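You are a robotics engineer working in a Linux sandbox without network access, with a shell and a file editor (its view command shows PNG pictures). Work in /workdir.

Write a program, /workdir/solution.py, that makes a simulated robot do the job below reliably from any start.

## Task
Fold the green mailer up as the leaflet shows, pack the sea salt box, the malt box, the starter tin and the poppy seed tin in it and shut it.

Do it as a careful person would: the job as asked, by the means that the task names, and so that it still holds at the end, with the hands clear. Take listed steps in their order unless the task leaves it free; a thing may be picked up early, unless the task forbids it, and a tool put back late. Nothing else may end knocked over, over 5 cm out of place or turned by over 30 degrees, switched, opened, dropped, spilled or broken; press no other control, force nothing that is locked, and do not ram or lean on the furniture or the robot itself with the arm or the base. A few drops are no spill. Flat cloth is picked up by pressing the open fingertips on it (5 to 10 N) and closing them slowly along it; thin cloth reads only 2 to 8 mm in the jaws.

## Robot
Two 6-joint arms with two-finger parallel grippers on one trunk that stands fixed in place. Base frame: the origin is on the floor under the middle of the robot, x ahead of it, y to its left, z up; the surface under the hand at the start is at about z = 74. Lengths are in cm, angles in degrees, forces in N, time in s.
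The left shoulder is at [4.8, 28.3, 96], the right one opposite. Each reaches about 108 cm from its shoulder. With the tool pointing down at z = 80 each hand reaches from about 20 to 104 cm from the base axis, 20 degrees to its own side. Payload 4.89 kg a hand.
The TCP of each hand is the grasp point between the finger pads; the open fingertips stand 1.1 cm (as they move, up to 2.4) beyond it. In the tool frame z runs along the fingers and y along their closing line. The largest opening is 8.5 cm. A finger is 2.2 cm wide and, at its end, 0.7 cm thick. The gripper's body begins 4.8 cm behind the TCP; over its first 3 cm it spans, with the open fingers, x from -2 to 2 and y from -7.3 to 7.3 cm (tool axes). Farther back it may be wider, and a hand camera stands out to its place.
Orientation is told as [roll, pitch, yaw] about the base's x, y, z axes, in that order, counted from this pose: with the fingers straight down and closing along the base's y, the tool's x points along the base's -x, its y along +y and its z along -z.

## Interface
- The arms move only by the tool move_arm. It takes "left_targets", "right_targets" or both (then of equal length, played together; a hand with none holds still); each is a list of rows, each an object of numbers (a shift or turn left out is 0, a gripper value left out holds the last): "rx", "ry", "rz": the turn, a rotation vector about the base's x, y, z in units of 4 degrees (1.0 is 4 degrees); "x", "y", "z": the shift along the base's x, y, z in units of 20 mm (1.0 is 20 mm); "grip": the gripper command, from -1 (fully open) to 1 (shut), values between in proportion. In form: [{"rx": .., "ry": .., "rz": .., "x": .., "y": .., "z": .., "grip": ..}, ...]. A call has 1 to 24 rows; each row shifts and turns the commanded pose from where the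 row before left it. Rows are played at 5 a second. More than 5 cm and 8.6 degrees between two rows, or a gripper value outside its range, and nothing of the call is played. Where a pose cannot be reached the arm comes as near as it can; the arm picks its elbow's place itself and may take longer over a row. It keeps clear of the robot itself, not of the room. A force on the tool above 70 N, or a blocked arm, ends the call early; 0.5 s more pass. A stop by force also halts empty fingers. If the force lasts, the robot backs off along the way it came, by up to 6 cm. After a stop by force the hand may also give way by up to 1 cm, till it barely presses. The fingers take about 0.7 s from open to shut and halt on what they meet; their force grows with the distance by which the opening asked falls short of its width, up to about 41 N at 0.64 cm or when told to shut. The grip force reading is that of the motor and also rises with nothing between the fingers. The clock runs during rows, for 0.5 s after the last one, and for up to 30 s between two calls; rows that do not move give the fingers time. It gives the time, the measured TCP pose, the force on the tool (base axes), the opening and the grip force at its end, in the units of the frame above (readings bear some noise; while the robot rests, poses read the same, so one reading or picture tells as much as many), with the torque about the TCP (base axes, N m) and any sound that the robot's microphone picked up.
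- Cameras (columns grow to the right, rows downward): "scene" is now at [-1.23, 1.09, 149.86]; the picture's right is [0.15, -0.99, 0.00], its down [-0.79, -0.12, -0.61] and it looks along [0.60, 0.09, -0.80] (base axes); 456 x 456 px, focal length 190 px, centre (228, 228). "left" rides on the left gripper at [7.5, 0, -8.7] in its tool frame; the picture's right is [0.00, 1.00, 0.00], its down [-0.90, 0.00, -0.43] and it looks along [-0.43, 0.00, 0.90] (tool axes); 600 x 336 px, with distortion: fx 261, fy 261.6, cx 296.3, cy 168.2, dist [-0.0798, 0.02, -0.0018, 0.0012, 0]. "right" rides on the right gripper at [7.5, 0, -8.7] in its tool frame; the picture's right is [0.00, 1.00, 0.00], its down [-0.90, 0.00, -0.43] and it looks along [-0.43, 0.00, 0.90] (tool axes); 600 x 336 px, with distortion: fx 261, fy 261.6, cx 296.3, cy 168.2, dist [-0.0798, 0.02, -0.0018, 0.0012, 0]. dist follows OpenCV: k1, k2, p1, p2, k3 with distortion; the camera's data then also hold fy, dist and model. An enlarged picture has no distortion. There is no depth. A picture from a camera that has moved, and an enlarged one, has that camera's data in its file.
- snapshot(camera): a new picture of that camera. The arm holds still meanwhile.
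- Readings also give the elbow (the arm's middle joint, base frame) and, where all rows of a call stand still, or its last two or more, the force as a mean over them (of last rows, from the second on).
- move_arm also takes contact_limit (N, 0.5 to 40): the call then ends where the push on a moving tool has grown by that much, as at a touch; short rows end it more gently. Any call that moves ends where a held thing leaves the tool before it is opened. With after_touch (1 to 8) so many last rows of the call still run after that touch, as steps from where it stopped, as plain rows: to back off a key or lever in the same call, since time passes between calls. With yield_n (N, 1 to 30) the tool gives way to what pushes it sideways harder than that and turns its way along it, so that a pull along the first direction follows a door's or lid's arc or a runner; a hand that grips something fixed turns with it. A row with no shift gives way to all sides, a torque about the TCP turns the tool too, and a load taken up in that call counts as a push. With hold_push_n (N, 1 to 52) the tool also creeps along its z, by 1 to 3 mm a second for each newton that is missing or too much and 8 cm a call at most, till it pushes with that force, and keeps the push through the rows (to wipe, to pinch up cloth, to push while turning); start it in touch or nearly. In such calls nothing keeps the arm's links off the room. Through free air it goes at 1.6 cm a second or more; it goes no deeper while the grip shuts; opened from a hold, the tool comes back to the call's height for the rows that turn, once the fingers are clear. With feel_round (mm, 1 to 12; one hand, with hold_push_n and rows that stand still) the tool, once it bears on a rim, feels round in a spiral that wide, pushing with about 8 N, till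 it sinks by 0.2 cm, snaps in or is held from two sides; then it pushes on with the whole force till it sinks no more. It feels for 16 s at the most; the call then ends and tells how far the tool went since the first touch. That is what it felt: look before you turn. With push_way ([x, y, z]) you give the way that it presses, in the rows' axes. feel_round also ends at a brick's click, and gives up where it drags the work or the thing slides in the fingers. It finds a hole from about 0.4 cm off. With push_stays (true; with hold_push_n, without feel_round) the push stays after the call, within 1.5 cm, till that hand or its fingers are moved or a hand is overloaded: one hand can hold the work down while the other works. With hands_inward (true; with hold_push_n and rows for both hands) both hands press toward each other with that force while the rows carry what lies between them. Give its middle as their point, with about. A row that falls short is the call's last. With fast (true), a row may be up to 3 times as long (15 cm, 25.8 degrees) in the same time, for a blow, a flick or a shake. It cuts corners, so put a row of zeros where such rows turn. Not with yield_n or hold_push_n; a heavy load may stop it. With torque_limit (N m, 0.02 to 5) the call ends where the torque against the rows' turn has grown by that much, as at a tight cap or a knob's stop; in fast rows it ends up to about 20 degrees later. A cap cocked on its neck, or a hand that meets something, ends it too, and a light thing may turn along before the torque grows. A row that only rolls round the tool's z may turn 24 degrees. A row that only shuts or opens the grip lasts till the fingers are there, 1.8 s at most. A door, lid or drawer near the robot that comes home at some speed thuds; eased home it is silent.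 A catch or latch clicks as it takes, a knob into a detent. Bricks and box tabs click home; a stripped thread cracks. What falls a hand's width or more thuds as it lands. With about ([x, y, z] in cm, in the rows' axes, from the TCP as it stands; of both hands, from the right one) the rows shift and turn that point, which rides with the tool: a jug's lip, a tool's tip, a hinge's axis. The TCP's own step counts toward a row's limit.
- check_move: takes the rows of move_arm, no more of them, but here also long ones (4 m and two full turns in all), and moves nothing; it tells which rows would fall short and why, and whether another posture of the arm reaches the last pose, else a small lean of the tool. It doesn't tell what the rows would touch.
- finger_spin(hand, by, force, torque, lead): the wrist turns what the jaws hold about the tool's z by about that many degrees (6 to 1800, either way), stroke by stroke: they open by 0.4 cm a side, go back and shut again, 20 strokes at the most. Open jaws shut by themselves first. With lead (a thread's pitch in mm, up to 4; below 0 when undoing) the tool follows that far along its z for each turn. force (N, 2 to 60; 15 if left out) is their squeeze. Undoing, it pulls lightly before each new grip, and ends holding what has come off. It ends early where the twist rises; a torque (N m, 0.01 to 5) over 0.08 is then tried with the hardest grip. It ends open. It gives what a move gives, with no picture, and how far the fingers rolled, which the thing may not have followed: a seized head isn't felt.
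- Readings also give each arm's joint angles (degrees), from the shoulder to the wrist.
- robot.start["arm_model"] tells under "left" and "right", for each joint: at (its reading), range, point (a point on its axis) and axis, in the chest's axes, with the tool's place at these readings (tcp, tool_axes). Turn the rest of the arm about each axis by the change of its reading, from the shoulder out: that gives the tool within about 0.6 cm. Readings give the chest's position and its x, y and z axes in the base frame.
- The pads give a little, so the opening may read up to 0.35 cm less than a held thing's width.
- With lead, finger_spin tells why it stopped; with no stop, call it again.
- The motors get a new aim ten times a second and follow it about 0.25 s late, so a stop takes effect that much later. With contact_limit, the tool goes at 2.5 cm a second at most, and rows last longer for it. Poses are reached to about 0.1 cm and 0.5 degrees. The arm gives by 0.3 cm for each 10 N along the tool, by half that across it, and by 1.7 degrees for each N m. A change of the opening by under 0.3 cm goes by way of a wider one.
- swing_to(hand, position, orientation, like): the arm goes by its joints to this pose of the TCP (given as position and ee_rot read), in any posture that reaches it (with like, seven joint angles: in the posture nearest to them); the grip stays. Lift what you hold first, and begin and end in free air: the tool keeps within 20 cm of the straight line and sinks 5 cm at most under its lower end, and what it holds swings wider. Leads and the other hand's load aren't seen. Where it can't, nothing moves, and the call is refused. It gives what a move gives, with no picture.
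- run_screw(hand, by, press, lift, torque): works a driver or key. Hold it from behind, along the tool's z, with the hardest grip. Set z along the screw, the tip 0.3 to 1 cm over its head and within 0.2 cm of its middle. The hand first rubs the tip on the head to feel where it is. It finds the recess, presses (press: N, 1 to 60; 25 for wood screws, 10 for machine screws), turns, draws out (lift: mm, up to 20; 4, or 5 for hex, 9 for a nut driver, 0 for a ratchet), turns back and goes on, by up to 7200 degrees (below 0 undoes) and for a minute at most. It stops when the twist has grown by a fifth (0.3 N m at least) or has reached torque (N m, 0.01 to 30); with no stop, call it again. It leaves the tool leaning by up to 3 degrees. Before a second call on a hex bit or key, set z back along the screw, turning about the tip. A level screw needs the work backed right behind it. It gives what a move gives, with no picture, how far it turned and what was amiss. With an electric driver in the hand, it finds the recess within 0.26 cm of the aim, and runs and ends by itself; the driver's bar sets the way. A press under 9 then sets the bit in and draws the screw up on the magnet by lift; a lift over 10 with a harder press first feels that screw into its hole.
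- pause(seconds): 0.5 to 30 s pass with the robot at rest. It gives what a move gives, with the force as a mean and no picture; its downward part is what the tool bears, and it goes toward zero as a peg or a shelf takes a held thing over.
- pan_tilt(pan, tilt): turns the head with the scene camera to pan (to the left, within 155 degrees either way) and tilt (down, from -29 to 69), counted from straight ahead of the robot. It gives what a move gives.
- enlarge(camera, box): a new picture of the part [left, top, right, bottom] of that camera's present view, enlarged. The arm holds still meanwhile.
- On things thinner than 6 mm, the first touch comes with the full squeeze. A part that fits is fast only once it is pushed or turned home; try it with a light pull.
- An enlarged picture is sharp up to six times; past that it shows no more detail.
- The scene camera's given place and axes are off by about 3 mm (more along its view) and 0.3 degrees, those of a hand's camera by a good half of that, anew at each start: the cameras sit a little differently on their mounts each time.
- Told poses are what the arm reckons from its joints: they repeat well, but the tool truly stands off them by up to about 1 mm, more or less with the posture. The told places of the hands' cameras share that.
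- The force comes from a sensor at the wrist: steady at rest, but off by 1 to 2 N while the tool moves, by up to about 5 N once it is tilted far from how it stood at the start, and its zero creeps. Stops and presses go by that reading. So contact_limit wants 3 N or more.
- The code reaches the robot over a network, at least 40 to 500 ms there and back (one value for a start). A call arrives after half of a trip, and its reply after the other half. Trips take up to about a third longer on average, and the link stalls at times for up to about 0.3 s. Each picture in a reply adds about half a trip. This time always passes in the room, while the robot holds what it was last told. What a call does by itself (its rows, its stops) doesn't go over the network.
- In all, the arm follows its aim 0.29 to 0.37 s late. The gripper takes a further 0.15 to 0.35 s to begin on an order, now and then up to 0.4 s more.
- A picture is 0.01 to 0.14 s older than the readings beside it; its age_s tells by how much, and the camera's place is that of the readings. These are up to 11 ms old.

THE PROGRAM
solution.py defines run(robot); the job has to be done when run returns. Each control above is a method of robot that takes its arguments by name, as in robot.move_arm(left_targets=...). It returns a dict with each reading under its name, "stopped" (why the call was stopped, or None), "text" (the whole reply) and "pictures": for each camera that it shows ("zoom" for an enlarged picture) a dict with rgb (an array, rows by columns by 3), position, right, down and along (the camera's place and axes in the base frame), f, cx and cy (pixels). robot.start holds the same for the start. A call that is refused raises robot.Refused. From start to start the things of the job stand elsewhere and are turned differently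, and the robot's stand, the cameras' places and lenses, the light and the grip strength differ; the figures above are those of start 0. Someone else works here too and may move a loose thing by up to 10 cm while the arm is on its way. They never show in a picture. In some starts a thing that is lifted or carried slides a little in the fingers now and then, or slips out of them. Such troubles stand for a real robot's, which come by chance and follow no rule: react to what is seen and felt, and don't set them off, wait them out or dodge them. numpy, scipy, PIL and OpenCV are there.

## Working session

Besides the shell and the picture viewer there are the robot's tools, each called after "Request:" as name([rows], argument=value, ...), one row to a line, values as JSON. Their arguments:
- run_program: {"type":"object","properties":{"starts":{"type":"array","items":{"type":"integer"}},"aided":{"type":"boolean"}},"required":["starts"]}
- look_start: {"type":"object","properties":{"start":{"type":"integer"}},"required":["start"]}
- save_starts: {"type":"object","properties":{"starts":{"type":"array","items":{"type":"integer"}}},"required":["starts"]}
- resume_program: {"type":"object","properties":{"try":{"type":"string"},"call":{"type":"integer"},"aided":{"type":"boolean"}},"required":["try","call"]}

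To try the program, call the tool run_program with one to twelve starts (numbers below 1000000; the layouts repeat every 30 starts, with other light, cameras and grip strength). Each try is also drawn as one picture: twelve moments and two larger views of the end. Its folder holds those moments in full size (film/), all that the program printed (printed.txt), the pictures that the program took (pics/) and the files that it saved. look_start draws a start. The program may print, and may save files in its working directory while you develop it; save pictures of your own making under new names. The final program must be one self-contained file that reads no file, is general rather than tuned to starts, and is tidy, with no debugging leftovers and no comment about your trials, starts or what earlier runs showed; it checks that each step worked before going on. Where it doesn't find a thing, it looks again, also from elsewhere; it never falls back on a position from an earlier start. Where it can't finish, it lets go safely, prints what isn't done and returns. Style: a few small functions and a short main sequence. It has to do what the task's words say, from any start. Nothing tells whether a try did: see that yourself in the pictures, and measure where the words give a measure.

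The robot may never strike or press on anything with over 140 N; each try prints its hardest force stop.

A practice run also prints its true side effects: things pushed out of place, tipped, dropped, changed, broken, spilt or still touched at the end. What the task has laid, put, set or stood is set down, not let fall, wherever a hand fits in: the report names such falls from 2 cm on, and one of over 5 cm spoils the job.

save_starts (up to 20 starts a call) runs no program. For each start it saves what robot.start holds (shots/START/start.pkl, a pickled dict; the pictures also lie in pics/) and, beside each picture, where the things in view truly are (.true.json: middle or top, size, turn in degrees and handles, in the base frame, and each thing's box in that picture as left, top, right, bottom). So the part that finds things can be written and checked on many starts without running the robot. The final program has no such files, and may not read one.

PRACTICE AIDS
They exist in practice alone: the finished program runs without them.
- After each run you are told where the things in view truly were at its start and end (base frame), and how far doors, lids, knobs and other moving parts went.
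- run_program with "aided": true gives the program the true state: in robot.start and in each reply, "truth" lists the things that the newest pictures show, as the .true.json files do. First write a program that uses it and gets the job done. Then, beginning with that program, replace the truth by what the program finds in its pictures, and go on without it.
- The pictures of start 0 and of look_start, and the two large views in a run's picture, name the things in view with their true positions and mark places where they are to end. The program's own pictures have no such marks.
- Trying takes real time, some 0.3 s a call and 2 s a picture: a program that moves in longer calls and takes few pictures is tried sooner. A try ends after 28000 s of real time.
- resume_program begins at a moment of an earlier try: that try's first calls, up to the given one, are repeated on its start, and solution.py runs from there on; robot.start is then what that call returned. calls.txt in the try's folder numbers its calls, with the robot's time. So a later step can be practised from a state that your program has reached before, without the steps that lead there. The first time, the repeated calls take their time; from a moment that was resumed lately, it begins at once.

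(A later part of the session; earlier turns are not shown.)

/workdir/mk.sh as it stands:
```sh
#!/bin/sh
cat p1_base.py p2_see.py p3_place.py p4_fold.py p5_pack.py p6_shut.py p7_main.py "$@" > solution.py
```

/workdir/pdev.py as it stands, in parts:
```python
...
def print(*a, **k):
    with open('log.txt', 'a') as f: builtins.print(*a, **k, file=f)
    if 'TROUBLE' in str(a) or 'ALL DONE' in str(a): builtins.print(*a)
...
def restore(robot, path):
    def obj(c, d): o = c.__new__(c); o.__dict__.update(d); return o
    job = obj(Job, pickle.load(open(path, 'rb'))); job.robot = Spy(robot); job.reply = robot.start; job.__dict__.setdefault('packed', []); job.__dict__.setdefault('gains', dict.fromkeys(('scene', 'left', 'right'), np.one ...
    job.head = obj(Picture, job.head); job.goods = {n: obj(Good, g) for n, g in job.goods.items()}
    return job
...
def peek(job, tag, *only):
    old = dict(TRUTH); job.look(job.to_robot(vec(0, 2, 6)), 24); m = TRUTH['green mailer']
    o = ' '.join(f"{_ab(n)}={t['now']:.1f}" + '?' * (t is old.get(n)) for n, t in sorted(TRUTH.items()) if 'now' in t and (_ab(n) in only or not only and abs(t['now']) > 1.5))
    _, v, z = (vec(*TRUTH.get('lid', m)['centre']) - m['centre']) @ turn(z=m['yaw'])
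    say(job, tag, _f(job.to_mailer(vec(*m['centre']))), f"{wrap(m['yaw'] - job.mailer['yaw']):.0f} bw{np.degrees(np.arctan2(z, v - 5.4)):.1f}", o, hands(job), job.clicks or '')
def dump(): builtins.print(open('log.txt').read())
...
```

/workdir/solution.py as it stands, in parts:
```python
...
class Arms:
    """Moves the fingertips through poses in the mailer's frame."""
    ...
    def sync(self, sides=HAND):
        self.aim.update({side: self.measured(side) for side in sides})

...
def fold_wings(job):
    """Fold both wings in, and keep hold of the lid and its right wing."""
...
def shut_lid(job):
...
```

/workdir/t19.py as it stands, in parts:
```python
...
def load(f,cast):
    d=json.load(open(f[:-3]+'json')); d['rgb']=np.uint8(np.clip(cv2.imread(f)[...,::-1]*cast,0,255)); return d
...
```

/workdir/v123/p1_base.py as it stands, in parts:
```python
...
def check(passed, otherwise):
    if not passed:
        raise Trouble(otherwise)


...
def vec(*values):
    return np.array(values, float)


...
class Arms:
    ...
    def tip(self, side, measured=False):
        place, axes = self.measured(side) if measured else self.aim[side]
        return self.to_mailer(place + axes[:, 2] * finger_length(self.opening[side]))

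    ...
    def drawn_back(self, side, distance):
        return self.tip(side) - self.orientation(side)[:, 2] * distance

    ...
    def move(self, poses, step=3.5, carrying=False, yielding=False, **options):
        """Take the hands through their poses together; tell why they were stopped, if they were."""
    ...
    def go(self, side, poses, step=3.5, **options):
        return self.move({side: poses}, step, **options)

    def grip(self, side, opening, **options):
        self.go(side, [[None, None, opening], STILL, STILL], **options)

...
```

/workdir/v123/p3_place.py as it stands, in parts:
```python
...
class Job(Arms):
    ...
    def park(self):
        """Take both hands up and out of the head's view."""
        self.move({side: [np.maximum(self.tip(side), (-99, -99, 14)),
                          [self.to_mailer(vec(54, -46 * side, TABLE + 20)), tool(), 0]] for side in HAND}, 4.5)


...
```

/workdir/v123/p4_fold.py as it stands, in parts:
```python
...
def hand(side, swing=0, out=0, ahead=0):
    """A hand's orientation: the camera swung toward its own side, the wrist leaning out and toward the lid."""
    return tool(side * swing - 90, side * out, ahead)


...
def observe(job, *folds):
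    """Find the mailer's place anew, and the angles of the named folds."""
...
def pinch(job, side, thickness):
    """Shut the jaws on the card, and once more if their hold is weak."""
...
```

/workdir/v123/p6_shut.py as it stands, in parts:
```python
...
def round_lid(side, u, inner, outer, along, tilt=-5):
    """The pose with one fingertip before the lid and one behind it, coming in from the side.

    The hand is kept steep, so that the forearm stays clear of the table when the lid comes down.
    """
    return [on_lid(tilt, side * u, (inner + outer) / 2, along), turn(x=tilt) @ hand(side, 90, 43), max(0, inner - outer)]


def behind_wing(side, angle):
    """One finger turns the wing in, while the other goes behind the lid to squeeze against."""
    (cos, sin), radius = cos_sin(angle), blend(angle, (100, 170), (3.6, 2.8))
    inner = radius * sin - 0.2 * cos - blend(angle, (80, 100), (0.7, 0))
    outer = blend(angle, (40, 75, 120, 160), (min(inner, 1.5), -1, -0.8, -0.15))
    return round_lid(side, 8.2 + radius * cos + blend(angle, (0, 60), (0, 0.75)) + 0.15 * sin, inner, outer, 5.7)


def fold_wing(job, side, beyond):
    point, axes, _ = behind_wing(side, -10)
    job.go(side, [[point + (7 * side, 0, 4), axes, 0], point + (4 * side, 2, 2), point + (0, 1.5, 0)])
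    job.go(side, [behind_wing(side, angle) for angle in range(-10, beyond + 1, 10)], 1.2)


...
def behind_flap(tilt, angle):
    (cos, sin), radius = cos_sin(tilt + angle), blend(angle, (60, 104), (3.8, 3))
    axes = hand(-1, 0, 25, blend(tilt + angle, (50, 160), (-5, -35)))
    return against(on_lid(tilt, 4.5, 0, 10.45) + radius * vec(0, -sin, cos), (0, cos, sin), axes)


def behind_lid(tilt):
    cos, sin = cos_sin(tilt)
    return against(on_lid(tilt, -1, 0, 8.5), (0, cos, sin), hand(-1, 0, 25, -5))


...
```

```bash
cd /workdir; sed -n 1,330p solution.py
```

```text
"""Fold the green mailer, pack the two boxes and the two tins in it, and shut it.

The flat blank is slid to the table's front edge, where a finger can get under it. Its walls are
creased and raised, the side walls are rolled over the ears till their tabs lock, the goods are
set in, and the lid is shut with its wings and flap inside.

Lengths are in cm, angles in degrees. Hand poses are given in the mailer's frame: the origin is
on the table under the middle of the base panel, u runs to the right, v toward the lid and z up.
A side is +1 for the right and -1 for the left, and also names the hand of that side. A pose is
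[fingertip point, orientation, opening]; whatever is left out or None stays as it was.
"""
import re
from contextlib import suppress
from itertools import chain, zip_longest

import cv2
import numpy as np
from scipy.spatial.transform import Rotation

HAND = {-1: 'left', 1: 'right'}
POINTING_DOWN = np.diag([-1.0, 1.0, -1.0])
STILL = [None]
blend = np.interp


class Trouble(Exception):
    """A step has not worked."""


def check(passed, otherwise):
    if not passed:
        raise Trouble(otherwise)


# ---------------------------------------------------------------- geometry

def vec(*values):
    return np.array(values, float)


def cos_sin(angle):
    return np.cos(np.radians(angle)), np.sin(np.radians(angle))


def wrap(angle, period=360):
    return (angle + period / 2) % period - period / 2


def turn(x=0.0, y=0.0, z=0.0):
    """The matrix of a rotation vector."""
    return cv2.Rodrigues(np.radians(vec(x, y, z)))[0]


def turn_between(first, second):
    return np.degrees(Rotation.from_matrix(second @ first.T).as_rotvec())


def tool(camera=-90, lean_u=0, lean_v=0):
    """Fingers down, the camera toward the given bearing, the wrist leaning toward +u and +v."""
    return turn(-lean_v, lean_u) @ turn(z=camera + 180) @ POINTING_DOWN


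def finger_length(opening):
    """How far the fingertips stand beyond the TCP."""
    return 2.39 + 5.7 * (np.sqrt(1 - (opening / 11.4 - 0.105) ** 2) - 0.9945)


def against(point, normal, axes, gap=0.15):
    """The pose in which the shut fingertips bear on a card with this normal at this point."""
    normal = vec(*normal)
    offset = gap + 1.1 * abs(axes[:, 0] @ normal) + 0.7 * abs(axes[:, 1] @ normal)
    return [vec(*point) + offset * normal, axes, 0]


# ---------------------------------------------------------------- the arms

class Arms:
    """Moves the fingertips through poses in the mailer's frame."""

    def __init__(self, robot):
        self.robot, self.reply = robot, robot.start
        self.origin, self.axes = vec(70, 0, 74), turn(z=-90)
        self.opening = {side: min(8.5, self.width(side)) for side in HAND}
        self.aim, self.clicks = {}, 0
        self.sync()

    def to_robot(self, points):
        return points @ self.axes.T + self.origin

    def to_mailer(self, points):
        return (points - self.origin) @ self.axes

    def width(self, side):
        return self.reply[HAND[side] + '_width']

    def squeeze(self, side):
        return self.reply[HAND[side] + '_gripper_force']

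    def measured(self, side):
        angles = self.reply[HAND[side] + '_ee_rot']
        axes = Rotation.from_euler('xyz', angles, degrees=True).as_matrix() @ POINTING_DOWN
        return vec(*self.reply[HAND[side] + '_position']), axes

    def sync(self, sides=HAND):
        self.aim.update({side: self.measured(side) for side in sides})

    def tip(self, side, measured=False):
        place, axes = self.measured(side) if measured else self.aim[side]
        return self.to_mailer(place + axes[:, 2] * finger_length(self.opening[side]))

    def orientation(self, side):
        return self.axes.T @ self.aim[side][1]

    def drawn_back(self, side, distance):
        return self.tip(side) - self.orientation(side)[:, 2] * distance

    def paths(self, poses, step):
        """Each hand's poses with as many between them as the rows need; the hands keep in step."""
        paths = {side: [(self.tip(side), self.orientation(side), self.opening[side])] for side in poses}
        for targets in zip_longest(*poses.values()):
            legs, count = [], 1
            for path, pose in zip(paths.values(), targets):
                pose = (pose + [None, None])[:3] if isinstance(pose, list) else [pose, None, None]
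                point, axes, opening = (old if new is None else new for old, new in zip(path[-1], pose))
                shift, spin, spread = point - path[-1][0], turn_between(path[-1][1], axes), opening - path[-1][2]
                legs.append((*path[-1], shift, spin, spread))
                count = max(count, np.linalg.norm(shift) / step, abs(spread) / 2.5,
                            np.linalg.norm(spin) / min(8, 4 * step + 2))
            for path, (point, axes, opening, shift, spin, spread) in zip(paths.values(), legs):
                path += [(point + part * shift, turn(*part * spin) @ axes, opening + part * spread)
                         for part in np.linspace(0, 1, int(count + 0.999) + 1)[1:]]
        return {side: path[1:] for side, path in paths.items()}

    def rows(self, side, path):
        """The rows that lead along a path, and the aim after them."""
        rows, aim, before = [], self.aim[side], self.opening[side]
        for point, axes, opening in path:
            axes = self.axes @ axes
            place = self.to_robot(point) - axes[:, 2] * finger_length(opening)
            steps = np.round([*(place - aim[0]) / 2, *turn_between(aim[1], axes) / 4], 2)
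            rows.append(dict(zip(('x', 'y', 'z', 'rx', 'ry', 'rz'), map(float, steps))))
            if abs(opening - before) > 1e-6:
                rows[-1]['grip'] = float(np.clip(1 - opening / 4.25, -1, 1))
            aim, before = (aim[0] + 2 * steps[:3], turn(*4 * steps[3:]) @ aim[1]), opening
        return rows, aim

    def move(self, poses, step=3.5, carrying=False, yielding=False, **options):
        """Take the hands through their poses together; tell why they were stopped, if they were."""
        paths, done = self.paths(poses, step), 0
        while done < max(map(len, paths.values())):
            targets = {}
            for side, path in paths.items():
                part = path[done:done + 24]
                targets[HAND[side] + '_targets'], self.aim[side] = self.rows(side, part)
                self.opening[side] = part[-1][2]
            self.reply = self.robot.move_arm(**targets, **options)
            self.clicks += ''.join(re.findall('heard:.*', self.reply['text'])).count('click')
            stopped = self.reply['stopped']
            if stopped:
                self.sync()
                if 'left the tool' in stopped and not carrying:
                    done += max(0, int(re.search(r'row (\d+)', stopped).group(1)) - 1)
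                    self.opening.update({side: path[done][2] + 1e-3 for side, path in paths.items()})
                    paths, done = self.paths({side: map(list, path[done:]) for side, path in paths.items()}, step), 0
                    continue
                check(carrying or 'contact_limit' in options, 'a hand was stopped: ' + stopped)
                return stopped
            if 'hold_push_n' in options:
                self.sync(paths)
            elif not yielding and any(np.linalg.norm(self.measured(s)[0] - self.aim[s][0]) > 1 for s in paths):
                self.sync(paths)
                raise Trouble('a hand did not get to its place')
            done += 24
        return None

    def go(self, side, poses, step=3.5, **options):
        return self.move({side: poses}, step, **options)

    def grip(self, side, opening, **options):
        self.go(side, [[None, None, opening], STILL, STILL], **options)

    def hold_down(self, side, force):
        """Press the card under the fingers on the table, and leave the push on."""
        touched = self.go(side, [self.tip(side) - (0, 0, 2.6)], 0.3, contact_limit=4)
        check(touched, 'the fingers found no card to hold down')
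        self.go(side, [STILL] * 5, hold_push_n=force, push_way=[0, 0, -1], push_stays=True)

    def stop_holding(self, side):
        self.go(side, [self.tip(side) + (0, 0, 2.5), STILL], yielding=True)
        self.sync([side])


# ---------------------------------------------------------------- the mailer's shape

def mailer_panels():
    """For each panel of the flat blank: its parent, a point on its hinge, the hinge's axis and its outline."""
    def whole(*half):
        return [*half, *((-u, v) for u, v in reversed(half))]

    ear = [(9, 5.7), (14, 5.7), (14, 9.8), (11.7, 11.2), (9, 11.3)]
    wing = [(8.2, 11.8), (9, 11.85), (10, 12.2), (11, 13), (12, 14.1), (13.4, 16.2), (13.4, 19.7), (8.2, 21.4)]
    panels = {
        'base': (None, (0, 0), (1, 0), whole((9.33, -5.4), (9.33, 5.4))),
        'front': ('base', (0, -5.4), (-1, 0), whole((9.1, -5.4), (9.1, -11.5))),
        'back': ('base', (0, 5.4), (1, 0), whole((9.1, 5.4), (9.1, 11.5))),
        'lid': ('back', (0, 11.5), (1, 0), whole((8.2, 11.5), (8.2, 21.95))),
        'flap': ('lid', (0, 21.95), (1, 0), whole((7.7, 21.95), (7.7, 25.5), (7.1, 26.9), (5.7, 27.5))),
    }
    for side in HAND:
        for name, parent, outline in (
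                ('front ear', 'front', [(u, -v) for u, v in ear]),
                ('back ear', 'back', ear),
                ('wing', 'lid', wing),
                ('outer', 'base', [(9.33, -5.55), (15.42, -5.55), (15.42, 5.55), (9.33, 5.55)]),
                ('top', ('outer', side), [(15.42, -5.55), (16.1, -5.55), (16.1, 5.55), (15.42, 5.55)]),
                ('inner', ('top', side), [(16.1, -5.1), (22.2, -4.85), (22.2, 4.85), (16.1, 5.1)])):
            outline = [(side * u, v) for u, v in outline]
            panels[name, side] = parent, outline[0], (0, -side), outline
    return {name: (parent, vec(*point, 0), vec(*axis, 0), np.c_[outline, np.zeros(len(outline))])
            for name, (parent, point, axis, outline) in panels.items()}


def along_outline(corners, spacing=0.4):
    """Points along a panel's outline, and their outward normals."""
    points, normals = [], []
    for start, end in zip(corners, np.roll(corners, -1, 0)):
        count = int(np.linalg.norm(end - start) / spacing) + 1
        normal = np.cross(end - start, (0, 0, 1)) / np.linalg.norm(end - start)
        points += list(np.linspace(start, end, 2 * count + 1)[1::2])
        normals += [normal * np.sign(normal @ (start - corners.mean(0)))] * count
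    return np.array(points), np.array(normals)


PANELS = mailer_panels()
EDGES = {name: along_outline(panel[3]) for name, panel in PANELS.items()}
HALF_CARD = 0.15
CARD_COLOUR = vec(81, 123, 95)


def frames(mailer):
    """Each panel's turn and shift, for a mailer given by x, y, z, yaw and the angles of its folds."""
    found = {}
    for name, (parent, point, axis, _) in PANELS.items():
        if parent is None:
            found[name] = turn(z=mailer['yaw']), vec(mailer['x'], mailer['y'], mailer['z'] + HALF_CARD)
        else:
            (axes, shift), fold = found[parent], turn(*axis * mailer.get(name, 0))
            found[name] = axes @ fold, axes @ (point - fold @ point) + shift
    return found


def outlines(mailer):
    return [PANELS[name][3] @ axes.T + shift for name, (axes, shift) in frames(mailer).items()]


# ---------------------------------------------------------------- seeing

class Picture:
    """An undistorted, colour-balanced picture and its camera, whose place may be corrected by a turn and a shift."""

    def __init__(self, data, gains=np.ones(3), correction=(np.eye(3), np.zeros(3))):
        self.lens = np.array([[data['f'], 0, data['cx'] - 0.5],
                              [0, data.get('fy', data['f']), data['cy'] - 0.5], [0, 0, 1]])
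        self.rgb = np.float32(np.minimum(data['rgb'] * gains, 255 * gains.min()))
        if data.get('dist') is not None:
            self.rgb = cv2.undistort(self.rgb, self.lens, vec(*data['dist']))
        self.place = correction[0] @ data['position'] + correction[1]
        self.axes = np.array([data['right'], data['down'], data['along']]) @ correction[0].T

    def project(self, points):
        seen = (points - self.place) @ self.axes.T @ self.lens.T
        return seen[..., :2] / np.maximum(seen[..., 2:], 1)

    def ground(self, pixels, z):
        """The points at this height that the pixels show."""
        rays = np.insert(pixels, 2, 1, axis=-1) @ np.linalg.inv(self.lens).T @ self.axes
        return self.place + rays * (z - self.place[2]) / rays[..., 2:]

    def read(self, points):
        return sample(self.rgb, self.project(points))


def sample(image, pixels):
    return cv2.remap(image, np.float32(pixels), None, cv2.INTER_LINEAR)


def hull(points):
    return cv2.convexHull(np.float32(points))[:, 0]


def draw(shape, polygons):
    mask = np.zeros(shape[:2], np.uint8)
    for polygon in polygons:
        cv2.fillPoly(mask, [np.int32(np.round(np.clip(polygon, -5000, 5000) * 16))], 1, shift=4)
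    return mask


def without_specks(mask, size=7):
    return cv2.morphologyEx(np.uint8(mask), cv2.MORPH_OPEN, np.ones((size, size))) > 0


def tints(rgb):
    """How much red outweighs green, and green outweighs blue, whatever the brightness."""
    red, green, blue = np.moveaxis(rgb, -1, 0)
    return (red - green) / (red + green + 20), (green - blue) / (green + blue + 20)


def greenness(rgb):
    """About 0.2 on the card, 0 on grey or blue things and -0.1 on the wood."""
    red, yellow = tints(rgb)
    return np.minimum(-red, np.maximum(3 * yellow, 0))


def is_grey(red, yellow, level):
    return (abs(red) < 0.07) & (abs(yellow - 0.02) < 0.09) & (level > 53)


def is_white(red, yellow, level):
    return is_grey(red, yellow, level) & (level > 85)


def shows_card(picture, points):
    return greenness(picture.read(points)) > 0.07


def silhouette(picture, mailer):
    """The points of each panel that should lie on the mailer's outline, and their normals in the picture."""
    covered = draw(picture.rgb.shape, map(picture.project, outlines(mailer)))
    points, normals = {}, []
    for name, (axes, shift) in frames(mailer).items():
```

```bash
cd /workdir; f=$(ls shots/*/pics/*scene*.true.json shots/*/*scene*.true.json 2>/dev/null | head -1); echo $f; python3 - <<E
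import json
d=json.load(open("$f"))
d=d if isinstance(d,list) else d.get('things',d)
for t in d:
    if any(k in t['name'] for k in ('wing','flap','front wall')) or t['name']=='green mailer': print(json.dumps(t)[:700])
E
ls runs | tail -30 | tr '\n' ' '; tail -22 runs/122_start541/log.txt | cut -c1-260; sed -n '/^def pinch/,/^def /p' solution.py; sed -n '/^def hand(/,/^def /p' solution.py
```

```text
shots/0/pics/000_scene.true.json
{"name": "green mailer", "centre": [77.4, -2.9, 74.1], "size": [18.6, 10.8, 0.3], "yaw": -37.0, "tilt": 0, "foot_top_z": [74.0, 74.3], "box": [237, 189, 273, 215]}
{"name": "green mailer left lid wing", "centre": [79.1, 16.8, 74.1], "handles": [[78.0, 19.0, 74.1]], "moves": "turns", "axis": [0.6, 0.8, 0.0], "pivot": [80.7, 15.3, 74.1], "now": 0.0, "shut_open": [90.0, 0.0], "box": [214, 190, 230, 199]}
116_start474 117_start474 118_start474 119_start474 120_start474 121_start474 122_start541 122_start548 122_start555 122_start562 122_start569 122_start576 122_start583 122_start590 122_start597 122_start604 122_start611 122_start618 123_start625 123_start632 123_start639 123_start646 123_start653 123_start660 123_start667 123_start674 123_start681 123_start688 123_start695 123_start702 494s #237 observe [71.7 3.2 -91.7] e[0.1 0.1]-1
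494s #237 choose_slot [-3.3 0.4 2.2]
507s #242 put_down None [-3.3 0.4 2.8]
511s #246 find_in_tray [-3.2 0.4 3.2] m0.07 e[0.3 -0.1 0.1]
518s #249 observe [71.7 3.2 -91.7] e[0.1 0.1]-1
520s #251 observe [71.7 3.2 -91.7] e[0.1 0.1]-1
535s #263 pick_up [-93.3 8.0 4.9] w4.88 popp[76 -29]m0.14 e[0.3 0.0]
538s #265 observe [71.7 3.2 -91.6] e[0.1 0.1]-1
538s #265 choose_slot [3.3 0.4 2.2]
551s #270 put_down None [3.3 0.4 2.8]
555s #274 find_in_tray [3.4 0.4 3.2] m0.09 e[0.3 -0.0 0.1]
562s #277 observe [71.7 3.2 -91.7] e[0.1 0.1]-1
562s #277 SAVED pack_goods
564s #279 observe [71.7 3.2 -91.7] e[0.1 0.1]-1
572s #281 pinch w0.28 g19
583s #284 pinch w0.65 g24
597s #291 observe [72.2 3.4 -93.5] e[0.1 0.1]-0 LW=84/84
597s #291 SAVED fold_wings
632s #303 observe [73.0 3.2 -99.3] e[0.1 0.1]-0
640s #307 lid_gap -0.30 err [0.15 0.13] -0.3 | BW=91 FW=85 LBE=90 LFE=89 LIW=85 LLW=89 LOW=90 LWT=94 LID=91 RBE=90 RFE=89 RIW=97 RLW=103 ROW=90 RWT=83 TF=88
643s #308 SAVED shut_lid
ALL DONE err [0.15 0.13] -0.3 | BW=91 FW=85 LBE=90 LFE=89 LIW=85 LLW=89 LOW=90 LWT=94 LID=91 RBE=90 RFE=89 RIW=97 RLW=103 ROW=90 RWT=83 TF=88 sea [-3.2 0.2 1.2] malt[2.7 0.3 1.2] star[-3.4 0.2 3.1] popp[3.2 0.2 3.1]
def pinch(job, side, thickness):
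    """Shut the jaws on the card, and once more if their hold is weak."""
    job.grip(side, 0)
    if job.squeeze(side) < 13:
        job.grip(side, thickness + 0.5)
        job.grip(side, 0)
    check(thickness - 0.2 < job.width(side) < thickness + 0.4, 'the fingers missed the card')


def let_go(job, side):
def pinch_front_wall(job, side):
    """Draw the leaning front wall upright between the jaws, and hold the mailer by it."""
    job.go(side, [vec(16 * side, -8, 12), [vec(6.3 * side, -6.4, 11), hand(side, 90, 10), 6.5], vec(5 * side, -6.4, 3.6)])
    job.go(side, [[vec(5 * side, -5.4, 3.6), None, 1.5], [None, None, 0]], 0.4)
    pinch(job, side, 0.3)


def fold_front_wall(job):
def hand(side, swing=0, out=0, ahead=0):
    """A hand's orientation: the camera swung toward its own side, the wrist leaning out and toward the lid."""
    return tool(side * swing - 90, side * out, ahead)


def stand_by(job, sides=HAND):
```

```bash
cd /workdir; tail -25 runs/121_start474/solution.py; ls runs/122_start541/*.pkl; wc -l runs/122_start541/calls.txt; sed -n '275,280p' runs/122_start541/calls.txt; grep -h "ALL DONE" runs/122_*/log.txt | sed 's/.*| //; s/ sea.*//'
```

```text
    say(job, tag, _f(job.to_mailer(vec(*m['centre']))), f"{wrap(m['yaw'] - job.mailer['yaw']):.0f} bw{np.degrees(np.arctan2(z, v - 5.4)):.1f}", o, hands(job), job.clicks or '')
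def dump(): builtins.print(open('log.txt').read())
def rebase(job, opening, pose=None):
    job.opening = dict(zip((-1, 1), opening)); job.sync()
    if pose: job.mailer.update(zip(POSE, pose)); job.take_frame(job.mailer)
after('draw_from_walls', lambda j, r, *a: f"{_f(j.to_mailer(r.centre))} {_f(r.size)}")
after('pinch', lambda j, r, s, t: f"w{j.width(s):.2f} g{j.squeeze(s):.0f}")
def run(robot):
    job = restore(robot, '/workdir/runs/113_start474/job_hand1.pkl')
    rebase(job, (0, 0), (77.7, -1.4, -89.3))
    side = -1
    job.clicks = 0
    job.mailer['outer', side] = 48
    job.mailer['back'] = 90
    observe(job)
    K = ('LOW', 'LWT', 'LIW')
    old = Arms.move
    def mv(self, *a, **k):
        r = old(self, *a, **k); peek(self, 'mv', *K); return r
    Arms.move = mv
    roll_side_wall(job, side, ROLL_FROM_OPEN)
    Arms.move = old
    press_tabs_home(job, side)
    peek(job, 'pressed', *K)
    dump()
runs/122_start541/job_calibrate.pkl
runs/122_start541/job_fold_back_wall.pkl
runs/122_start541/job_fold_front_wall.pkl
runs/122_start541/job_fold_side_walls.pkl
runs/122_start541/job_fold_wings.pkl
runs/122_start541/job_hand-1.pkl
runs/122_start541/job_hand1.pkl
runs/122_start541/job_pack_goods.pkl
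runs/122_start541/job_place_blank.pkl
runs/122_start541/job_shut_lid.pkl
308 runs/122_start541/calls.txt
275 559.6 s move_arm
276 561.9 s move_arm
277 562.1 s enlarge
278 563.7 s move_arm
279 564.0 s enlarge
280 569.5 s move_arm
BW=91 FW=85 LBE=90 LFE=89 LIW=85 LLW=89 LOW=90 LWT=94 LID=91 RBE=90 RFE=89 RIW=97 RLW=103 ROW=90 RWT=83 TF=88
BW=91 FW=83 LBE=90 LFE=89 LIW=94 LLW=89 LOW=90 LWT=85 LID=91 RBE=90 RFE=89 RIW=94 RLW=103 ROW=90 RWT=85 TF=88
BW=91 FW=85 LBE=90 LFE=89 LIW=85 LLW=89 LOW=90 LWT=94 LID=91 RBE=90 RFE=89 RIW=97 RLW=103 ROW=90 RWT=82 TF=88
BW=91 FW=85 LBE=90 LFE=89 LIW=85 LLW=89 LOW=90 LWT=94 LID=91 RBE=90 RFE=89 RIW=95 RLW=103 ROW=90 RWT=84 TF=88
BW=91 FW=85 LBE=90 LFE=89 LIW=85 LLW=89 LOW=90 LWT=94 LID=91 RBE=90 RFE=89 RIW=97 RLW=103 ROW=90 RWT=83 TF=88
BW=91 FW=83 LBE=90 LFE=89 LIW=96 LLW=89 LOW=90 LWT=83 LID=91 RBE=90 RFE=90 RIW=94 RLW=103 ROW=90 RWT=85 TF=88
BW=91 FW=84 LBE=90 LFE=89 LIW=90 LLW=89 LOW=90 LWT=90 LID=91 RBE=90 RFE=89 RIW=94 RLW=103 ROW=90 RWT=85 TF=88
BW=91 FW=85 LBE=90 LFE=89 LIW=85 LLW=89 LOW=90 LWT=94 LID=91 RBE=90 RFE=89 RIW=94 RLW=103 ROW=90 RWT=86 TF=88
BW=91 FW=85 LBE=90 LFE=89 LIW=85 LLW=89 LOW=90 LWT=94 LID=91 RBE=90 RFE=89 RIW=95 RLW=103 ROW=90 RWT=84 TF=88
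BW=91 FW=85 LBE=90 LFE=89 LIW=85 LLW=89 LOW=90 LWT=94 LID=91 RBE=90 RFE=89 RIW=96 RLW=103 ROW=90 RWT=83 TF=88
BW=91 FW=83 LBE=90 LFE=90 LIW=94 LLW=89 LOW=90 LWT=86 LID=91 RBE=90 RFE=89 RIW=98 RLW=103 ROW=90 RWT=82 TF=88
BW=91 FW=85 LBE=90 LFE=89 LIW=85 LLW=89 LOW=90 LWT=94 LID=91 RBE=90 RFE=89 RIW=98 RLW=103 ROW=90 RWT=81 TF=88
```

```bash
cd /workdir; cp solution.py final_123.py
cat > main.py <<'E'
def run(robot):
    job = restore(robot, '/workdir/runs/122_start541/job_pack_goods.pkl')
    job.sync()
    K = ('RLW', 'LLW', 'LID', 'TF', 'BW')
    old = Arms.move
    def mv(self, *a, **k):
        r = old(self, *a, **k); peek(self, 'mv', *K); return r
    Arms.move = mv
    fold_wings(job)
    shut_lid(job)
    dump()
E
./mk.sh pdev.py main.py
```

```text
(no output)
```

Request:
resume_program(try="122_start541", call=277, aided=true)

```text
start 541: the program ran to its end; ended at 655 s after 58 calls; force stops 0; side effects: none; picture: runs/124_start541/film.png
truly, at the start (base frame, cm): green mailer middle [76.0, 1.8, 74.1], turned -56.0 degrees; sea salt box middle [84.5, 37.1, 74.9], turned 141.0 degrees; green mailer inside top [76.4, 2.0, 74.3], turned -56.0 degrees; malt box middle [97.6, -17.8, 74.9], turned 30.0 degrees; starter tin middle [74.8, 37.0, 74.9], turned 115.0 degrees; poppy seed tin middle [76.0, -28.5, 74.9], turned 123.0 degrees; green mailer front wall middle [69.0, -3.0, 74.1], turned to 0.0 degrees (shut 90.0, open 0.0); green mailer right front ear middle [75.5, -12.3, 74.1], turned to -0.0 degrees (shut 90.0, open 0.0); green mailer left front ear middle [62.8, 6.5, 74.1], turned to -0.0 degrees (shut 90.0, open 0.0); green mailer left inner wall middle [65.3, 17.6, 74.1], turned to 0.0 degrees (shut 90.0, open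 0.0); green mailer left wall top middle [67.2, 14.8, 74.1], turned to 0.0 degrees (shut 90.0, open 0.0); green mailer right outer wall middle [83.0, -8.5, 74.1], turned to -0.0 degrees (shut 90.0, open 0.0); green mailer left outer wall middle [69.1, 12.0, 74.1], turned to -0.0 degrees (shut 90.0, open 0.0); green mailer right wall top middle [84.8, -11.3, 74.1], turned to 0.0 degrees (shut 90.0, open 0.0); green mailer right inner wall middle [86.7, -14.1, 74.1], turned to 0.0 degrees (shut 90.0, open 0.0); green mailer left back ear middle [76.6, 15.8, 74.1], turned to 0.0 degrees (shut 90.0, open 0.0)
truly, at the end (base frame, cm): green mailer middle [73.0, 3.2, 74.1], turned -99.0 degrees; sea salt box middle [73.4, 6.2, 75.2], turned 171.0 degrees; starter tin middle [73.5, 6.4, 77.1], turned 75.0 degrees; poppy seed tin middle [72.5, -0.3, 77.1], turned 118.0 degrees; blue handle middle [70.9, 46.0, 77.0], turned 0.0 degrees; green mailer left wall top middle [74.4, 12.1, 80.3], turned to 82.1 degrees (shut 90.0, open 0.0); green mailer right wall top middle [71.5, -5.7, 80.3], turned to 82.6 degrees (shut 90.0, open 0.0); red handle middle [80.9, 45.0, 77.0], turned 0.0 degrees; green mailer left front ear middle [71.0, 12.6, 77.3], turned to 89.4 degrees (shut 90.0, open 0.0); green mailer right front ear middle [68.2, -5.2, 77.3], turned to 89.6 degrees (shut 90.0, open 0.0); green mailer left outer wall middle [74.4, 12.4, 77.2], turned to 89.6 degrees (shut 90.0, open 0.0); green mailer right outer wall middle [71.5, -6.1, 77.2], turned to 89.6 degrees (shut 90.0, open 0.0); green mailer left inner wall middle [74.3, 11.7, 77.3], turned to 97.1 degrees (shut 90.0, open 0.0); green mailer left lid wing middle [74.4, 11.3, 77.8], turned to 89.0 degrees (shut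 90.0, open 0.0); green mailer right inner wall middle [71.6, -5.4, 77.3], turned to 96.7 degrees (shut 90.0, open 0.0); green mailer right lid wing middle [71.8, -4.4, 77.8], turned to 103.3 degrees (shut 90.0, open 0.0)
truly, parts that move: green mailer front wall turns from 90 (shut) to 0 (open) degrees: 0 at the start, -2.9 to 89.9 on the way, 83 at the end; green mailer right front ear turns from 90 (shut) to 0 (open) degrees: -0 at the start, -0 to 166.8 on the way, 89.6 at the end; green mailer left front ear turns from 90 (shut) to 0 (open) degrees: -0 at the start, -0 to 166.1 on the way, 89.4 at the end; green mailer left inner wall turns from 90 (shut) to 0 (open) degrees: 0 at the start, 0 to 108.8 on the way, 97.1 at the end; green mailer left wall top turns from 90 (shut) to 0 (open) degrees: 0 at the start, 0 to 98.9 on the way, 82.1 at the end; green mailer right outer wall turns from 90 (shut) to 0 (open) degrees: -0 at the start, -0 to 90.2 on the way, 89.6 at the end; green mailer left outer wall turns from 90 (shut) to 0 (open) degrees: -0 at the start, -0 to 90.4 on the way, 89.6 at the end; green mailer right wall top turns from 90 (shut) to 0 (open) degrees: 0 at the start, -0.6 to 98.8 on the way, 82.6 at the end
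-93.5] e[0.1 0.1]-1 LW=88/88
607s #28 mv [-0.1 0.7 0.1] -3 bw112.3 BW=91.3 LLW=87.5? LID=46.7 RLW=172.0 TF=1.0 l[-13.8 4.9 16.4] F[-0 -1 -2] w3.8 r[6.3 1.4 10.0] F[1 5 4] w0.7 2
612s #30 mv [-0.1 0.7 0.1] -3 bw112.3 BW=91.3 LLW=87.5? LID=46.8 RLW=172.0 TF=1.0 l[4.5 -3.6 16.7] F[0 -0 -1] w0.0 r[6.3 1.4 10.0] F[1 4 4] w0.7 2
616s #32 mv [-0.1 1.3 0.2] -4 bw114.0 BW=91.3 LLW=87.5? LID=49.9 RLW=172.0 TF=110.8 l[4.5 -3.6 10.2] F[2 -5 4] w0.0 r[6.3 1.6 9.7] F[3 10 1] w0.7 2
619s #34 mv [0.0 1.3 0.2] -5 bw120.8 BW=91.3 LLW=87.5? LID=64.3 RLW=172.0 TF=114.8 l[4.5 -4.3 7.6] F[0 -5 2] w0.0 r[6.3 0.8 8.5] F[3 12 2] w0.7 2
623s #36 mv [-0.1 1.0 0.1] -5 bw120.2 BW=91.3? LLW=88.4 LID=63.7 RLW=172.0 TF=98.8 l[-1.0 -1.2 10.9] F[-1 -0 -1] w0.0 r[6.3 0.6 8.5] F[3 6 4] w0.7 2
625s #38 mv [-0.2 1.1 0.2] -4 bw120.5 BW=91.3? LLW=88.4 LID=63.0 RLW=156.6 TF=98.6 l[-1.0 -1.2 10.9] F[0 1 1] w0.0 r[6.2 0.7 8.5] F[2 5 -0] w1.6 2
628s #40 mv [0.1 0.8 0.1] -5 bw119.4 BW=91.3? LLW=88.4 LID=62.5 RLW=103.3 TF=98.5 l[-1.0 -1.2 10.9] F[-2 -0 1] w0.0 r[12.4 -5.3 11.3] F[2 6 1] w1.6 2
631s #42 mv [0.1 0.7 0.1] -5 bw131.1 BW=91.3? LLW=88.9 LID=87.7 RLW=103.3? TF=91.0 l[-1.0 -2.5 6.9] F[0 0 0] w0.0 r[12.3 -5.3 11.3] F[2 5 2] w1.6 2
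633s #44 mv [0.1 0.7 0.1] -5 bw132.5 BW=91.3 LLW=89.0 LID=91.3 RLW=103.3? TF=88.1 l[-1.0 -2.6 6.2] F[1 -0 2] w0.0 r[12.3 -5.3 11.3] F[2 5 2] w1.6 2
636s #46 mv [0.1 0.7 0.1] -5 bw132.5 BW=91.3? LLW=89.0 LID=91.3 RLW=103.3? TF=88.1 l[-1.0 -2.5 11.2] F[-0 -1 -1] w0.0 r[12.3 -5.3 11.3] F[2 5 1] w1.6 2
642s #48 mv [0.1 0.7 0.1] -5 bw132.5 BW=91.3? LLW=89.0? LID=91.3? RLW=103.3 TF=88.1? l[-27.0 -8.0 13.9] F[-1 -0 -1] w0.0 r[27.0 -8.0 14.0] F[-1 -0 1] w0.0 2
642s #49 observe [73.1 3.0 -99.2] e[0.1 0.1]-0
646s #51 mv [-0.1 -0.1 0.1] 0 bw132.5 BW=91.3? LLW=89.0? LID=91.3 RLW=103.3 TF=88.1? l[-26.2 -11.5 13.9] F[-0 -1 -1] w0.0 r[22.0 -1.0 5.0] F[-0 2 0] w8.5 2
648s #53 mv [-0.1 -0.1 0.1] 0 bw132.5 BW=91.3? LLW=89.0? LID=91.3 RLW=103.3 TF=88.1? l[-26.2 -11.5 13.9] F[-1 -1 -0] w0.0 r[22.0 -1.0 5.0] F[-1 2 1] w8.5 2
650s #56 mv [-0.1 -0.1 0.1] 0 bw132.5 BW=91.3? LLW=89.0? LID=91.3? RLW=103.3 TF=88.1? l[-26.2 -11.5 13.9] F[-1 -0 -1] w0.0 r[24.0 -1.0 12.0] F[-1 3 0] w8.5 2
650s #56 lid_gap -0.30 err [0.15 0.09] -0.2 | BW=91 FW=83 LBE=90 LFE=89 LIW=97 LLW=89 LOW=90 LWT=82 LID=91 RBE=90 RFE=90 RIW=97 RLW=103 ROW=90 RWT=83 TF=88
654s #58 mv [-0.1 -0.1 0.1] 0 bw132.5 BW=91.3? LLW=89.0 LID=91.3? RLW=103.3? TF=88.1? l[-27.0 -8.0 13.9] F[-1 -0 -1] w0.0 r[27.0 -8.0 14.0] F[1 0 1] w0.0 2
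```

```bash
cd /workdir; head -18 runs/124_start541/log.txt | cut -c1-220; sed -n '/^def observe/,/^def /p' solution.py
```

```text
564s #2 mv [-0.1 -0.1 0.1] 1 bw180.0 LLW=1.1 l[-42.3 -18.9 20.0] F[-0 -1 -0] w0.0 r[49.7 -16.3 20.1] F[-1 0 -0] w0.0 2
564s #3 observe [71.7 3.2 -91.7] e[0.1 0.1]-1
570s #5 mv [-0.1 -0.1 0.1] 1 bw90.0 BW=89.8 LLW=1.1 LID=1.0 RLW=1.2 TF=1.0 l[-5.2 6.6 13.0] F[-0 -0 -0] w5.0 r[49.7 -16.3 20.1] F[0 -0 1] w0.0 2
572s #7 mv [-0.0 0.4 0.3] -0 bw86.9 BW=89.8 LLW=1.1 LID=-3.3 RLW=1.2 TF=1.0 l[-5.2 6.5 13.0] F[0 -0 -2] w0.3 r[49.7 -16.3 20.1] F[-0 -0 0] w0.0 2
572s #7 pinch w0.33 g18
577s #9 mv [-0.0 0.5 0.2] -0 bw87.4 BW=89.8? LLW=1.1 LID=-3.9 RLW=1.2 TF=1.0 l[-5.2 6.5 13.0] F[0 -1 -1] w0.3 r[11.7 9.5 11.8] F[-1 2 0] w0.0 2
583s #11 mv [-0.1 0.5 0.2] -0 bw87.4 BW=89.8? LLW=0.8 LID=-4.4 RLW=169.4 TF=1.0 l[-5.3 6.5 13.0] F[-2 -2 -2] w0.3 r[6.3 6.2 12.0] F[1 3 0] w0.8 2
585s #13 mv [-0.1 0.5 0.2] -0 bw87.9 BW=89.8? LLW=0.8 LID=-4.6 RLW=172.0 TF=1.0 l[-5.2 6.5 13.0] F[-1 -2 -2] w0.3 r[6.3 6.2 12.0] F[0 3 0] w0.7 2
585s #13 pinch w0.65 g24
588s #15 mv [-0.1 0.4 0.2] -0 bw87.4 BW=89.8? LLW=0.8 LID=-4.6 RLW=172.0 TF=1.0 l[-5.2 6.5 13.0] F[0 -0 -1] w4.0 r[6.3 6.2 12.0] F[-1 2 0] w0.7 2
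590s #17 mv [-0.1 0.5 0.2] -1 bw87.5 BW=89.7 LLW=0.8 LID=-4.6 RLW=172.0 TF=1.0 l[-12.7 7.2 21.0] F[0 -1 -1] w4.0 r[6.3 6.2 12.0] F[-1 2 1] w0.7 2
592s #19 mv [-0.2 0.5 0.1] -1 bw87.5 BW=89.7? LLW=0.8 LID=-4.5 RLW=172.0 TF=1.0 l[-11.7 9.4 11.7] F[-1 -0 -2] w0.0 r[6.2 6.2 12.0] F[-2 2 2] w0.7 2
598s #21 mv [-0.1 0.4 0.2] -0 bw87.4 BW=89.7? LLW=160.7 LID=-4.7 RLW=172.0 TF=1.0 l[-6.3 6.0 12.0] F[-2 -0 -2] w1.2 r[6.3 6.1 12.0] F[2 2 1] w0.7 2
602s #23 mv [-0.2 0.4 0.2] -1 bw87.4 BW=89.7? LLW=87.5 LID=-4.7 RLW=172.0 TF=1.0 l[-9.7 5.5 12.0] F[-1 0 -2] w3.8 r[6.2 6.1 12.0] F[-1 3 -0] w0.7 2
603s #25 mv [-0.2 0.5 0.1] -1 bw88.0 BW=89.7 LLW=87.5 LID=-4.6 RLW=172.0 TF=1.0 l[-13.8 5.9 16.4] F[0 -0 -2] w3.8 r[6.2 6.2 12.0] F[-1 2 0] w0.7 2
603s #26 observe [72.3 3.3 -93.5] e[0.1 0.1]-1 LW=88/88
607s #28 mv [-0.1 0.7 0.1] -3 bw112.3 BW=91.3 LLW=87.5? LID=46.7 RLW=172.0 TF=1.0 l[-13.8 4.9 16.4] F[-0 -1 -2] w3.8 r[6.3 1.4 10.0] F[1 5 4] w0.7 2
612s #30 mv [-0.1 0.7 0.1] -3 bw112.3 BW=91.3 LLW=87.5? LID=46.8 RLW=172.0 TF=1.0 l[4.5 -3.6 16.7] F[0 -0 -1] w0.0 r[6.3 1.4 10.0] F[1 4 4] w0.7 2
def observe(job, *folds):
    """Find the mailer's place anew, and the angles of the named folds."""
    picture = job.look(job.to_robot(vec(0, 5, 4)), 26)
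    mailer = job.mailer
    for _ in range(2):
        mailer = fit_mailer(picture, mailer, POSE, span=12)[0]
        for fold in folds:
            least = -44 if 'ear' in fold[0] else 56 if fold == 'back' and 'front' in mailer else 0
            mailer[fold] = find_fold(picture, mailer, fold, range(least, 125, 4))
        mailer, found = fit_mailer(picture, mailer, {**POSE, **dict.fromkeys(folds, 8)}, span=6)
        if found > 130:
            job.mailer = mailer
            job.take_frame(mailer)
            return [mailer[fold] for fold in folds]
        picture = job.look(job.to_robot(vec(0, 5, 4)), 36)
        mailer = search_mailer(picture, job.mailer, np.arange(-45, 46, 3))
        check(mailer, 'the mailer is not found')
    raise Trouble('the mailer is not folded as it should be')


def behind_back_wall(side, angle, radius=19, u=5.8):
```

```bash
cd /workdir; cat > main.py <<'E'
ALONG = 5.7
def fold_wings(job):
    job.park()
    observe(job)
    job.go(-1, [[vec(-24, 2, 22), hand(-1, 90, 45), 5], round_lid(-1, 13, 2.5, -2.5, 14.5),
                round_lid(-1, 5.2, 2.5, -2.5, 6.8)])
    pinch(job, -1, 0.3)
    fold_wing(job, 1, 160)
    peek(job, 'right', *K)
    job.grip(-1, 4)
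    job.go(-1, [job.drawn_back(-1, 11)])
    fold_wing(job, -1, 160)
    peek(job, 'left', *K)
    job.go(-1, [behind_wing(-1, angle) for angle in range(160, 74, -10)], 1.2)
    job.go(-1, [job.drawn_back(-1, 6)])
    job.mailer.update({('wing', -1): 88, ('wing', 1): 160})
    check(observe(job, ('wing', -1))[0] > 75, 'the left wing does not stay in')
    check(np.linalg.norm(job.tip(1) - behind_wing(1, 160)[0]) < 1.5, 'the lid has slid in the jaws')

def tuck_flap(job):
    def holding(tilt):
        return round_lid(1, 6.2, 1.18, -0.15, ALONG, tilt)[:2]
    job.go(1, [holding(tilt) for tilt in range(0, 51, 10)], 1)
    peek(job, 'tilted', *K)
    point, axes, _ = behind_flap(50, -10)
    job.go(-1, [[vec(-20, -2, 22), axes, 0], point + (0, 1, 3), point])
    for a in ((0, 10, 20), (30, 40), (50, 60), (70, 80, 90), (100, 110, 120, 125)):
        job.go(-1, [behind_flap(50, angle) for angle in a], 1)
        peek(job, f'flap{a[-1]}', *K)
    tilts = range(53, 66, 3)
    job.move({-1: [behind_flap(tilt, 125) for tilt in tilts], 1: [holding(tilt) for tilt in tilts]}, 1)
    peek(job, 'lowered', *K)
    job.go(-1, [job.tip(-1) + (0, -2.5, 1), job.tip(-1) + (0, -2, 5.5), behind_lid(52), behind_lid(64)], 1.5)
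    peek(job, 'onlid', *K)
    job.grip(1, 1.8)
    job.go(1, [job.drawn_back(1, 9)], 1.5)
    peek(job, 'free', *K)

K = ('RLW', 'LLW', 'LID', 'TF')
def run(robot):
    job = restore(robot, '/workdir/runs/122_start541/job_pack_goods.pkl')
    job.sync()
    fold_wings(job)
    shut_lid(job)
E
./mk.sh pdev.py main.py
```

```text
(no output)
```

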